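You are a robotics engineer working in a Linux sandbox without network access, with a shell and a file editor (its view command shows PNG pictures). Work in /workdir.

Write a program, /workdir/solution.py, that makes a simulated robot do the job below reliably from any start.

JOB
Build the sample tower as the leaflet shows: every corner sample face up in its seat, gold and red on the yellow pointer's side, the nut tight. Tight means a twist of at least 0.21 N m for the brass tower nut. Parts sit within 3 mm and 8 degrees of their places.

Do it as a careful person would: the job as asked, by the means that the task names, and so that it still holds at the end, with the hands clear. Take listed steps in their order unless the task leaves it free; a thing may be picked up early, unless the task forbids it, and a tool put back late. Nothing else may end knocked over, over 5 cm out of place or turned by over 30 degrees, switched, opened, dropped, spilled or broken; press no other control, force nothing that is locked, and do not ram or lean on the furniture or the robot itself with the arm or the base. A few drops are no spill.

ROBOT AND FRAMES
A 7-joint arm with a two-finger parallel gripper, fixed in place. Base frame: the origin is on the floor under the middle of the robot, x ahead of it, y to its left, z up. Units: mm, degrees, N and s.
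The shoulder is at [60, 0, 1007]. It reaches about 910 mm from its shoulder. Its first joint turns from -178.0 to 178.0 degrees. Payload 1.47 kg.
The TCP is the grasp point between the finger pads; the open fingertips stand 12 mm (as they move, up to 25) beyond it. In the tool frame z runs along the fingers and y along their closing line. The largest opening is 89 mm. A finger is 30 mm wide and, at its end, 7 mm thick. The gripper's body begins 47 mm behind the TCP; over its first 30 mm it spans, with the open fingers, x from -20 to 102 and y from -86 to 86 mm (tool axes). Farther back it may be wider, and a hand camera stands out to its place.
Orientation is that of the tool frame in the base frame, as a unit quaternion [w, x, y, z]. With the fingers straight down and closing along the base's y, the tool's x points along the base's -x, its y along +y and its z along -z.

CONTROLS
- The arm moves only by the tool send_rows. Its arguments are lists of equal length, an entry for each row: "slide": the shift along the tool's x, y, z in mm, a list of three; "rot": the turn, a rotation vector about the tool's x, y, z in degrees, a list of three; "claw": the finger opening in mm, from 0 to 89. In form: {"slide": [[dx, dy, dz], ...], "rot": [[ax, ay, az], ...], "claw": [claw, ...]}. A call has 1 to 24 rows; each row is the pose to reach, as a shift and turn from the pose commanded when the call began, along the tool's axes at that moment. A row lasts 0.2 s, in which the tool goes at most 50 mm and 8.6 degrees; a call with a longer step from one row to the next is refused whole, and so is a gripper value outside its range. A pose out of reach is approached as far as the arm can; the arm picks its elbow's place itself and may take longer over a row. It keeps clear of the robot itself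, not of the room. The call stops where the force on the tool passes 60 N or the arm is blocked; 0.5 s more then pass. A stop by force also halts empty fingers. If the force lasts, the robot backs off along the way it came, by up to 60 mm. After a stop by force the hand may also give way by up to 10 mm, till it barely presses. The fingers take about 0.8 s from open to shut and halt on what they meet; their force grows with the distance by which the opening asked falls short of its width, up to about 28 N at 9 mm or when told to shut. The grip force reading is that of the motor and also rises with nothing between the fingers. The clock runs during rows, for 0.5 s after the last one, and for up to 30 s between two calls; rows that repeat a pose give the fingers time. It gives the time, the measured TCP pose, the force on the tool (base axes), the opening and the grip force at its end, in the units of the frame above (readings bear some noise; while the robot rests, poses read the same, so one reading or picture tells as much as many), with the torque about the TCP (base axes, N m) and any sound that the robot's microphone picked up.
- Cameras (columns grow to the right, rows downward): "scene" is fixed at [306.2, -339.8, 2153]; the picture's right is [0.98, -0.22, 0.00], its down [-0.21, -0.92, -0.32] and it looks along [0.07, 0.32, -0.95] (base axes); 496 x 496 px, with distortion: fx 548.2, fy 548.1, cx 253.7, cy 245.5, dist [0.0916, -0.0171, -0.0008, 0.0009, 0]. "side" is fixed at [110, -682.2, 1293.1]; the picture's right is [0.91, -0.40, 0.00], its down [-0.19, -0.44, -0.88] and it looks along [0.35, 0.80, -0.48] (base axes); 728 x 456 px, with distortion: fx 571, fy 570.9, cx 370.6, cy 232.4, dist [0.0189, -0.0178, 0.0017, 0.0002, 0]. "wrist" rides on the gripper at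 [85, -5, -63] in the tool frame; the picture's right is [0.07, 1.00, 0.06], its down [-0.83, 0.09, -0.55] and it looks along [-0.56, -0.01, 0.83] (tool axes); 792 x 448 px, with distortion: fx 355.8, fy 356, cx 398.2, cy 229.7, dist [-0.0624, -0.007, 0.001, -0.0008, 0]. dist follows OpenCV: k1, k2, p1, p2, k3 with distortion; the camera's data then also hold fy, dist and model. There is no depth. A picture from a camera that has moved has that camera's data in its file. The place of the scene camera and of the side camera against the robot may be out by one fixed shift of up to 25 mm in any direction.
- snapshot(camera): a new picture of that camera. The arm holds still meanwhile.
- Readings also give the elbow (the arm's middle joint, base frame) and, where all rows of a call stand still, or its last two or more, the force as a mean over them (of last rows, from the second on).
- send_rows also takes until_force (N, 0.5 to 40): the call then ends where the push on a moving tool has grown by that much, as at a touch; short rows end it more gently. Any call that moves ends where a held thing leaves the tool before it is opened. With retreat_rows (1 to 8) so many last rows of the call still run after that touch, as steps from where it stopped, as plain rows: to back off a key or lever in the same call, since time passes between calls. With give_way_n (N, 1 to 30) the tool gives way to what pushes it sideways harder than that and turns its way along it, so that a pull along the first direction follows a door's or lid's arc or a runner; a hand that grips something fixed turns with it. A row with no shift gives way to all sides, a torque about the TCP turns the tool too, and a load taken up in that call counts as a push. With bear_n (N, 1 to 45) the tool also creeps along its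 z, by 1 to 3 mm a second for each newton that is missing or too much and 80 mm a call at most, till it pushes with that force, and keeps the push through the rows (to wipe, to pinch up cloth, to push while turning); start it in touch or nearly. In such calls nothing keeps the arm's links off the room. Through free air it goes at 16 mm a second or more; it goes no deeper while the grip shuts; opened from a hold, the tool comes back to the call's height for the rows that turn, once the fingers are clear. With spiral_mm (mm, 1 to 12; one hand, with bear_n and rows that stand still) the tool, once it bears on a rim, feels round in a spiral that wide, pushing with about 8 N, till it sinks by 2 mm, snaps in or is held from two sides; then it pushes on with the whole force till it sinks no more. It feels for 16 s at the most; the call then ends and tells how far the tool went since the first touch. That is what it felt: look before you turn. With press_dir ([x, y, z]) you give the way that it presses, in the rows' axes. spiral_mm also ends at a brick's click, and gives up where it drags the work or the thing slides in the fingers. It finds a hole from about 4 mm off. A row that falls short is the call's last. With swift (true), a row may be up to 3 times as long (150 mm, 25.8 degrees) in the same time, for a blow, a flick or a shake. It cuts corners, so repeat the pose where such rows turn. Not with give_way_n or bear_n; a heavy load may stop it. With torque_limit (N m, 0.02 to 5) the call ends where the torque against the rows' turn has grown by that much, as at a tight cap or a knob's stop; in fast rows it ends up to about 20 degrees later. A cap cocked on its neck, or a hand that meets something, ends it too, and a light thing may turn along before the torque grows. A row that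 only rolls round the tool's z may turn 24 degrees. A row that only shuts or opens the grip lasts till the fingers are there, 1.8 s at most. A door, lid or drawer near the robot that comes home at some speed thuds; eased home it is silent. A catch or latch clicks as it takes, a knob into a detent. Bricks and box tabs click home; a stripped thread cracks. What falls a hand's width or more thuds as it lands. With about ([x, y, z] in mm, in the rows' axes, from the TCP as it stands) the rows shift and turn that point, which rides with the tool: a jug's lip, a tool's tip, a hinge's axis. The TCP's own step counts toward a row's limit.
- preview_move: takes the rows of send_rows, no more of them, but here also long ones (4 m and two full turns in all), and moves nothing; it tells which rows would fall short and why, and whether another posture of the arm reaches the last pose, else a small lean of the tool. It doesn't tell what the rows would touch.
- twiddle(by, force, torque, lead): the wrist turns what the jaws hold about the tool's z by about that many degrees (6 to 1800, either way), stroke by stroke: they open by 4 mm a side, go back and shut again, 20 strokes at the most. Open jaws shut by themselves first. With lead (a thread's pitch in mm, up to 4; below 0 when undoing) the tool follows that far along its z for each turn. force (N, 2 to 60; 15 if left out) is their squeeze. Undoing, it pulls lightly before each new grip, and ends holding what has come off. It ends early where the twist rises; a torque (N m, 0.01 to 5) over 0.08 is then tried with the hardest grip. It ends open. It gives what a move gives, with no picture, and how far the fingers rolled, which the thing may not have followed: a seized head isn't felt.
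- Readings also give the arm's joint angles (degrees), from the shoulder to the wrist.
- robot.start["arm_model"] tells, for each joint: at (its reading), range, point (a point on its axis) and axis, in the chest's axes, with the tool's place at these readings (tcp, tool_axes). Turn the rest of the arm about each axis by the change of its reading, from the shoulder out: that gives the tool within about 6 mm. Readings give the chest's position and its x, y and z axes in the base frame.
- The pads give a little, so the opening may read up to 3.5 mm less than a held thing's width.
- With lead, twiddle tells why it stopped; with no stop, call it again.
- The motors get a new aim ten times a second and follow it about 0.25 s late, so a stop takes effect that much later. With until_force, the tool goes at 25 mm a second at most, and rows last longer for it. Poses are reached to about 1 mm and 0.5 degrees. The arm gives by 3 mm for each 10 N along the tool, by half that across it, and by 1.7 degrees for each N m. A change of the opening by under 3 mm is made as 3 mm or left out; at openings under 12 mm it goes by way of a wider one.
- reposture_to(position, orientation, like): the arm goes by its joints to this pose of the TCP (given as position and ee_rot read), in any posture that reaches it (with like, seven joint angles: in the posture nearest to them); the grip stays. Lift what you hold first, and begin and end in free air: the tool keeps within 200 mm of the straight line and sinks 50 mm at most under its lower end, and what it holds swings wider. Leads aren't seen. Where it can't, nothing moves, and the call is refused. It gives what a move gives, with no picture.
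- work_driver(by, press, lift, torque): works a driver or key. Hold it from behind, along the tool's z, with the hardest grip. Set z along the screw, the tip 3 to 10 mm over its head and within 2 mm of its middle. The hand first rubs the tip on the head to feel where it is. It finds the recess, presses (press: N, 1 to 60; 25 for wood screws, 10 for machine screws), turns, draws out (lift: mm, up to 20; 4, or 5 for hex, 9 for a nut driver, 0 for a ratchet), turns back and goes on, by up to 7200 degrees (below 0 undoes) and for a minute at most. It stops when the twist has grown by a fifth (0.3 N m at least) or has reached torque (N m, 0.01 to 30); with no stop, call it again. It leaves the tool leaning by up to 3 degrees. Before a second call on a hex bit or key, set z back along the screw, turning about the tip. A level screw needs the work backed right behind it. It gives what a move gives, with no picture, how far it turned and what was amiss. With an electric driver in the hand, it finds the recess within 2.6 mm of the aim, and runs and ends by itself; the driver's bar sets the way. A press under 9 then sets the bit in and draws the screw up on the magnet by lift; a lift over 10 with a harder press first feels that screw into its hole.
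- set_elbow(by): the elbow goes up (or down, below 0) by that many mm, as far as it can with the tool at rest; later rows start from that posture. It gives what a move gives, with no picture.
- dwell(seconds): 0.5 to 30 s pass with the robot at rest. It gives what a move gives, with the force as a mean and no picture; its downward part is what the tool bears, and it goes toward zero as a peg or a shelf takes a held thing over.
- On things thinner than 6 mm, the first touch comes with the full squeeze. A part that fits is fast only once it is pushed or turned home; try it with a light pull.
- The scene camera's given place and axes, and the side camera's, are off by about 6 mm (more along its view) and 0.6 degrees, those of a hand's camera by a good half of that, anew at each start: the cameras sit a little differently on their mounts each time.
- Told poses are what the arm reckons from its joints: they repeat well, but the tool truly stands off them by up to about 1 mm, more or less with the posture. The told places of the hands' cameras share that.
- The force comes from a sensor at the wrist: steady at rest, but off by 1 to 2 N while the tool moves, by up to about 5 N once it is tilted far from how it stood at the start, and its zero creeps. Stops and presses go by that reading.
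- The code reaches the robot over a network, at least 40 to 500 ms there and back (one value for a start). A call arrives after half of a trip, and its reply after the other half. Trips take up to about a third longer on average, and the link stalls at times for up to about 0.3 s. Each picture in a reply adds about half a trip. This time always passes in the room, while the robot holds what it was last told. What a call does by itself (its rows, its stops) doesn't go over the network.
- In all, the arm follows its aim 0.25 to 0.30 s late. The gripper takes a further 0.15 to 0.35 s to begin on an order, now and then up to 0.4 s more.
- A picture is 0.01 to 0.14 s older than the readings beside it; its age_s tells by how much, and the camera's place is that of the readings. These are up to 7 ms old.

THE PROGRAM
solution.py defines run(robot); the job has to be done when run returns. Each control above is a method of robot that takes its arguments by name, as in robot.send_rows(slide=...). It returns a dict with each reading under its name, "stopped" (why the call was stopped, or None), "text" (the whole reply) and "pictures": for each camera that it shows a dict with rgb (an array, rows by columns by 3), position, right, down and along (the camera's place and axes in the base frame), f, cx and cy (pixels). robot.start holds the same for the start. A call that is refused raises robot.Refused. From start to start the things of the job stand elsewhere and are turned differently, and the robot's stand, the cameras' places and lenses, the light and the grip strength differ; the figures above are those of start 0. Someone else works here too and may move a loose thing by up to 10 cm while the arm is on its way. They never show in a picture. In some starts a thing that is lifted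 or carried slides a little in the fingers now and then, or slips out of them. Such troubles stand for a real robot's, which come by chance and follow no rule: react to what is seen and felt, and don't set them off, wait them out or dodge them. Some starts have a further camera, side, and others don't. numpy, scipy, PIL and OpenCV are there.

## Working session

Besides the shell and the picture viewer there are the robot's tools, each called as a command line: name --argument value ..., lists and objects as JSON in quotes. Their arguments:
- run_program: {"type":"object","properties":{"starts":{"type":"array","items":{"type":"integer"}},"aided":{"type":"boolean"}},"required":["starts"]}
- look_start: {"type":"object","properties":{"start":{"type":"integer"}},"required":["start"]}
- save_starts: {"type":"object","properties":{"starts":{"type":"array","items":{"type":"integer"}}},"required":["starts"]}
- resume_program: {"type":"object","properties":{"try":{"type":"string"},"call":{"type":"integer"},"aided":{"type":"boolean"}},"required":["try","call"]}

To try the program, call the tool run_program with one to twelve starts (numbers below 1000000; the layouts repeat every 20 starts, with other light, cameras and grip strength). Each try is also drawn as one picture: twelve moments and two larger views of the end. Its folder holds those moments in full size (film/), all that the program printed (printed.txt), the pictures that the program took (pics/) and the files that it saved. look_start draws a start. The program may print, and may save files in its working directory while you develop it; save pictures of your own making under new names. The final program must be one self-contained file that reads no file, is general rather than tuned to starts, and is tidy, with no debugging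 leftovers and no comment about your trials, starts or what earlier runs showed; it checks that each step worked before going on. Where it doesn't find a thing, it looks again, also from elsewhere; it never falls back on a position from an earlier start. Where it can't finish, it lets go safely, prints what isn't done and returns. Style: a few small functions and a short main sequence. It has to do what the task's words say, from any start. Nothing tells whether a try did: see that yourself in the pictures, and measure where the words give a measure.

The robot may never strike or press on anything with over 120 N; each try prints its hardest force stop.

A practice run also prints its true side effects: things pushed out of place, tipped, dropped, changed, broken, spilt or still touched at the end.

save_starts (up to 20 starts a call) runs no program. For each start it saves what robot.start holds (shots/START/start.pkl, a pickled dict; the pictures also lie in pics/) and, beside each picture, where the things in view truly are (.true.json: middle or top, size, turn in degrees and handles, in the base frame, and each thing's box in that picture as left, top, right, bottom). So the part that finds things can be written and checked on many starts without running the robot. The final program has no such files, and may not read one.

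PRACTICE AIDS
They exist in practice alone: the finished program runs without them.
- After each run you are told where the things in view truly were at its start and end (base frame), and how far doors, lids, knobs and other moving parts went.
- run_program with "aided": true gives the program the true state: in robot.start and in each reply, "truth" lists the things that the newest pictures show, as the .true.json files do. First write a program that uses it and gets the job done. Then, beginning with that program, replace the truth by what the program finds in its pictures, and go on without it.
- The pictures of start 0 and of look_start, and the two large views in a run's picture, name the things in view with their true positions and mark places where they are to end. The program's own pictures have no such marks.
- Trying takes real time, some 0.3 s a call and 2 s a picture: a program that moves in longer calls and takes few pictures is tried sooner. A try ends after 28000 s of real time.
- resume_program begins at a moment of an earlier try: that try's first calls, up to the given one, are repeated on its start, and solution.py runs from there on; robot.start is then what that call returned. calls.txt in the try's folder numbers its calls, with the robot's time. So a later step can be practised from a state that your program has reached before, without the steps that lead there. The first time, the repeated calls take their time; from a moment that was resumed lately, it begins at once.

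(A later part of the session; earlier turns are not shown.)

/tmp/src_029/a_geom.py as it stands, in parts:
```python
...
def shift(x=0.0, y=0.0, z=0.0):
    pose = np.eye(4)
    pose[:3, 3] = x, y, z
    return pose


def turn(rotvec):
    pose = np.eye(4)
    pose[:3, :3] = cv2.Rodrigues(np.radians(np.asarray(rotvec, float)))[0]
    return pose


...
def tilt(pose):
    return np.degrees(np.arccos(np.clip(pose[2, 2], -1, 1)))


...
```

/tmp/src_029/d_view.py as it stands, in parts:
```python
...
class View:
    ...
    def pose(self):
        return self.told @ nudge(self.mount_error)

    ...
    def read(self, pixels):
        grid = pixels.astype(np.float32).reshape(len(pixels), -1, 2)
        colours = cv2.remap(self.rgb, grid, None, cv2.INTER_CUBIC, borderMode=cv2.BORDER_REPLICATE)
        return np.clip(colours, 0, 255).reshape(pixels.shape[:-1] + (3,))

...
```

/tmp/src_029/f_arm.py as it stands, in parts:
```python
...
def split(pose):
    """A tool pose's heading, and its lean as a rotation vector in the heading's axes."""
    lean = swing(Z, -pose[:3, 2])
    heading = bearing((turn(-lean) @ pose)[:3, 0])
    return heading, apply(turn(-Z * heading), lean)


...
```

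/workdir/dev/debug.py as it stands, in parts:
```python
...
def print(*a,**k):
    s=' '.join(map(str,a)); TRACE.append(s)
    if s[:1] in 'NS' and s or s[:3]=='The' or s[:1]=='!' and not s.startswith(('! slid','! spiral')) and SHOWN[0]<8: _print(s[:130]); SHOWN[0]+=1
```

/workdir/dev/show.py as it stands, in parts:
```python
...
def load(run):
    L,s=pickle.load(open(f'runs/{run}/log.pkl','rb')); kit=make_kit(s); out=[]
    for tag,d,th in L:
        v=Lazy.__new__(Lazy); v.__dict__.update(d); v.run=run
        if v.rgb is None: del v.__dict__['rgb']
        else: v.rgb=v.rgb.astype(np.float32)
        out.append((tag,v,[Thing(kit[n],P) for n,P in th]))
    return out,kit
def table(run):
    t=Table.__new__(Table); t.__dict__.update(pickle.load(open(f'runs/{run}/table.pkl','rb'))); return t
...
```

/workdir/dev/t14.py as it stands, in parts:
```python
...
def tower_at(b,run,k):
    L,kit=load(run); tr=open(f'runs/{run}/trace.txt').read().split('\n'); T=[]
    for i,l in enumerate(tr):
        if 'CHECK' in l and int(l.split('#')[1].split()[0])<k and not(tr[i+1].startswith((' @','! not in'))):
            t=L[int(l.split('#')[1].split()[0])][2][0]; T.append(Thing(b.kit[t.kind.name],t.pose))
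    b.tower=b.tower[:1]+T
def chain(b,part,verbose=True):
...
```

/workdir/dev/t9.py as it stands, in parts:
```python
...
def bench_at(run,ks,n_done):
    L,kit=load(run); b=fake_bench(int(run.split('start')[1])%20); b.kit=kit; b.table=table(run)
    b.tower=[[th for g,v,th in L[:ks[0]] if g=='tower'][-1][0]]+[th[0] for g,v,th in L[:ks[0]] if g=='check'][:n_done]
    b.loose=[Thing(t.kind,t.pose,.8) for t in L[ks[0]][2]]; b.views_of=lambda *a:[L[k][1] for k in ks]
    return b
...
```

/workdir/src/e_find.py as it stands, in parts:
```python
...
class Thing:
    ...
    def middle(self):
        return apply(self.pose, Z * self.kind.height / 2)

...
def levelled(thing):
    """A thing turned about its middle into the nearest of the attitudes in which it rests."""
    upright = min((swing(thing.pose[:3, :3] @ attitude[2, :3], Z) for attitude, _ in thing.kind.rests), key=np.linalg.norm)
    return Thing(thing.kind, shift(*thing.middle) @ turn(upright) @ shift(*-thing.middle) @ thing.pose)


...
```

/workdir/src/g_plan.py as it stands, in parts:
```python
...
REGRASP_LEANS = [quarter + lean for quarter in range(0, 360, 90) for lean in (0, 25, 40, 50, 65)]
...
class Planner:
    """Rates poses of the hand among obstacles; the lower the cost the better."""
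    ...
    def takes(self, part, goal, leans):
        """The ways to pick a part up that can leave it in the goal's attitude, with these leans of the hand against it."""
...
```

```bash
cd /workdir; cat > /tmp/q.py <<'E'
exec(open('/workdir/dev/t14.py').read().split("\nif __name__")[0])
b=bench_at('029_start217',(199,),0); tower_at(b,'029_start217',199)
L,kit=load('034_start217'); t=L[-1][2][0]; t=levelled(Thing(b.kit['nut'],t.pose)); b.loose=[t]; print(t.middle,t.pose[:3,2])
for yaw in range(0,360,45):
  P=Thing(t.kind,shift(*t.middle)@turn(Z*yaw)@shift(*-t.middle)@t.pose); b.loose=[P]
  print(yaw,[[(round(g.cost,1),round(180-tilt(g.start@g.hold))) for g in Planner(b,P).takes(P,t.kind.rests[r][0],REGRASP_LEANS)] for r in (0,2)],chain(b,P))
P=Thing(t.kind,shift(*t.middle[:2],b.table.level)@t.kind.rests[2][0]); b.loose=[P]; print(chain(b,P))
E
python3 /tmp/q.py | sed 's/np.float64//g' | cut -c1-250
```

```text
[487.31 282.72 768.53] [-0.72  0.69  0.  ]
0 [[((2.6), 40), ((3.0), 50)], []] (np.True_, ['re t90 c4 w31 l50 0s', 'go t0 c0 w31 l0 0s'])
45 [[((2.7), 40)], [((2.7), 40), ((4.4), 50)]] (np.True_, ['re t90 c4 w31 l40 0s', 'go t0 c0 w31 l0 0s'])
90 [[], [((2.7), 40)]] (np.True_, ['re t90 c14 w31 l0 1s', 're t90 c4 w31 l50 0s', 'go t0 c0 w31 l0 0s'])
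135 [[], [((2.7), 40), ((3.3), 50)]] (np.True_, ['re t90 c14 w31 l0 1s', 're t90 c4 w31 l50 0s', 'go t0 c0 w31 l0 0s'])
180 [[], [((2.7), 40), ((3.0), 50)]] (np.True_, ['re t90 c14 w31 l0 1s', 're t90 c4 w31 l50 1s', 'go t0 c0 w31 l0 0s'])
225 [[((2.6), 40), ((4.6), 50)], [((2.7), 40)]] (np.True_, ['re t90 c5 w31 l50 1s', 'go t0 c0 w31 l0 0s'])
270 [[((2.6), 40)], []] (np.True_, ['re t90 c4 w31 l40 0s', 'go t0 c0 w31 l0 0s'])
315 [[((2.6), 40), ((3.3), 50)], []] (np.True_, ['re t90 c4 w31 l50 0s', 'go t0 c0 w31 l0 0s'])
(np.True_, ['re t180 c23 w31 l40 1s', 're t90 c4 w31 l40 0s', 'go t0 c0 w31 l0 0s'])
```

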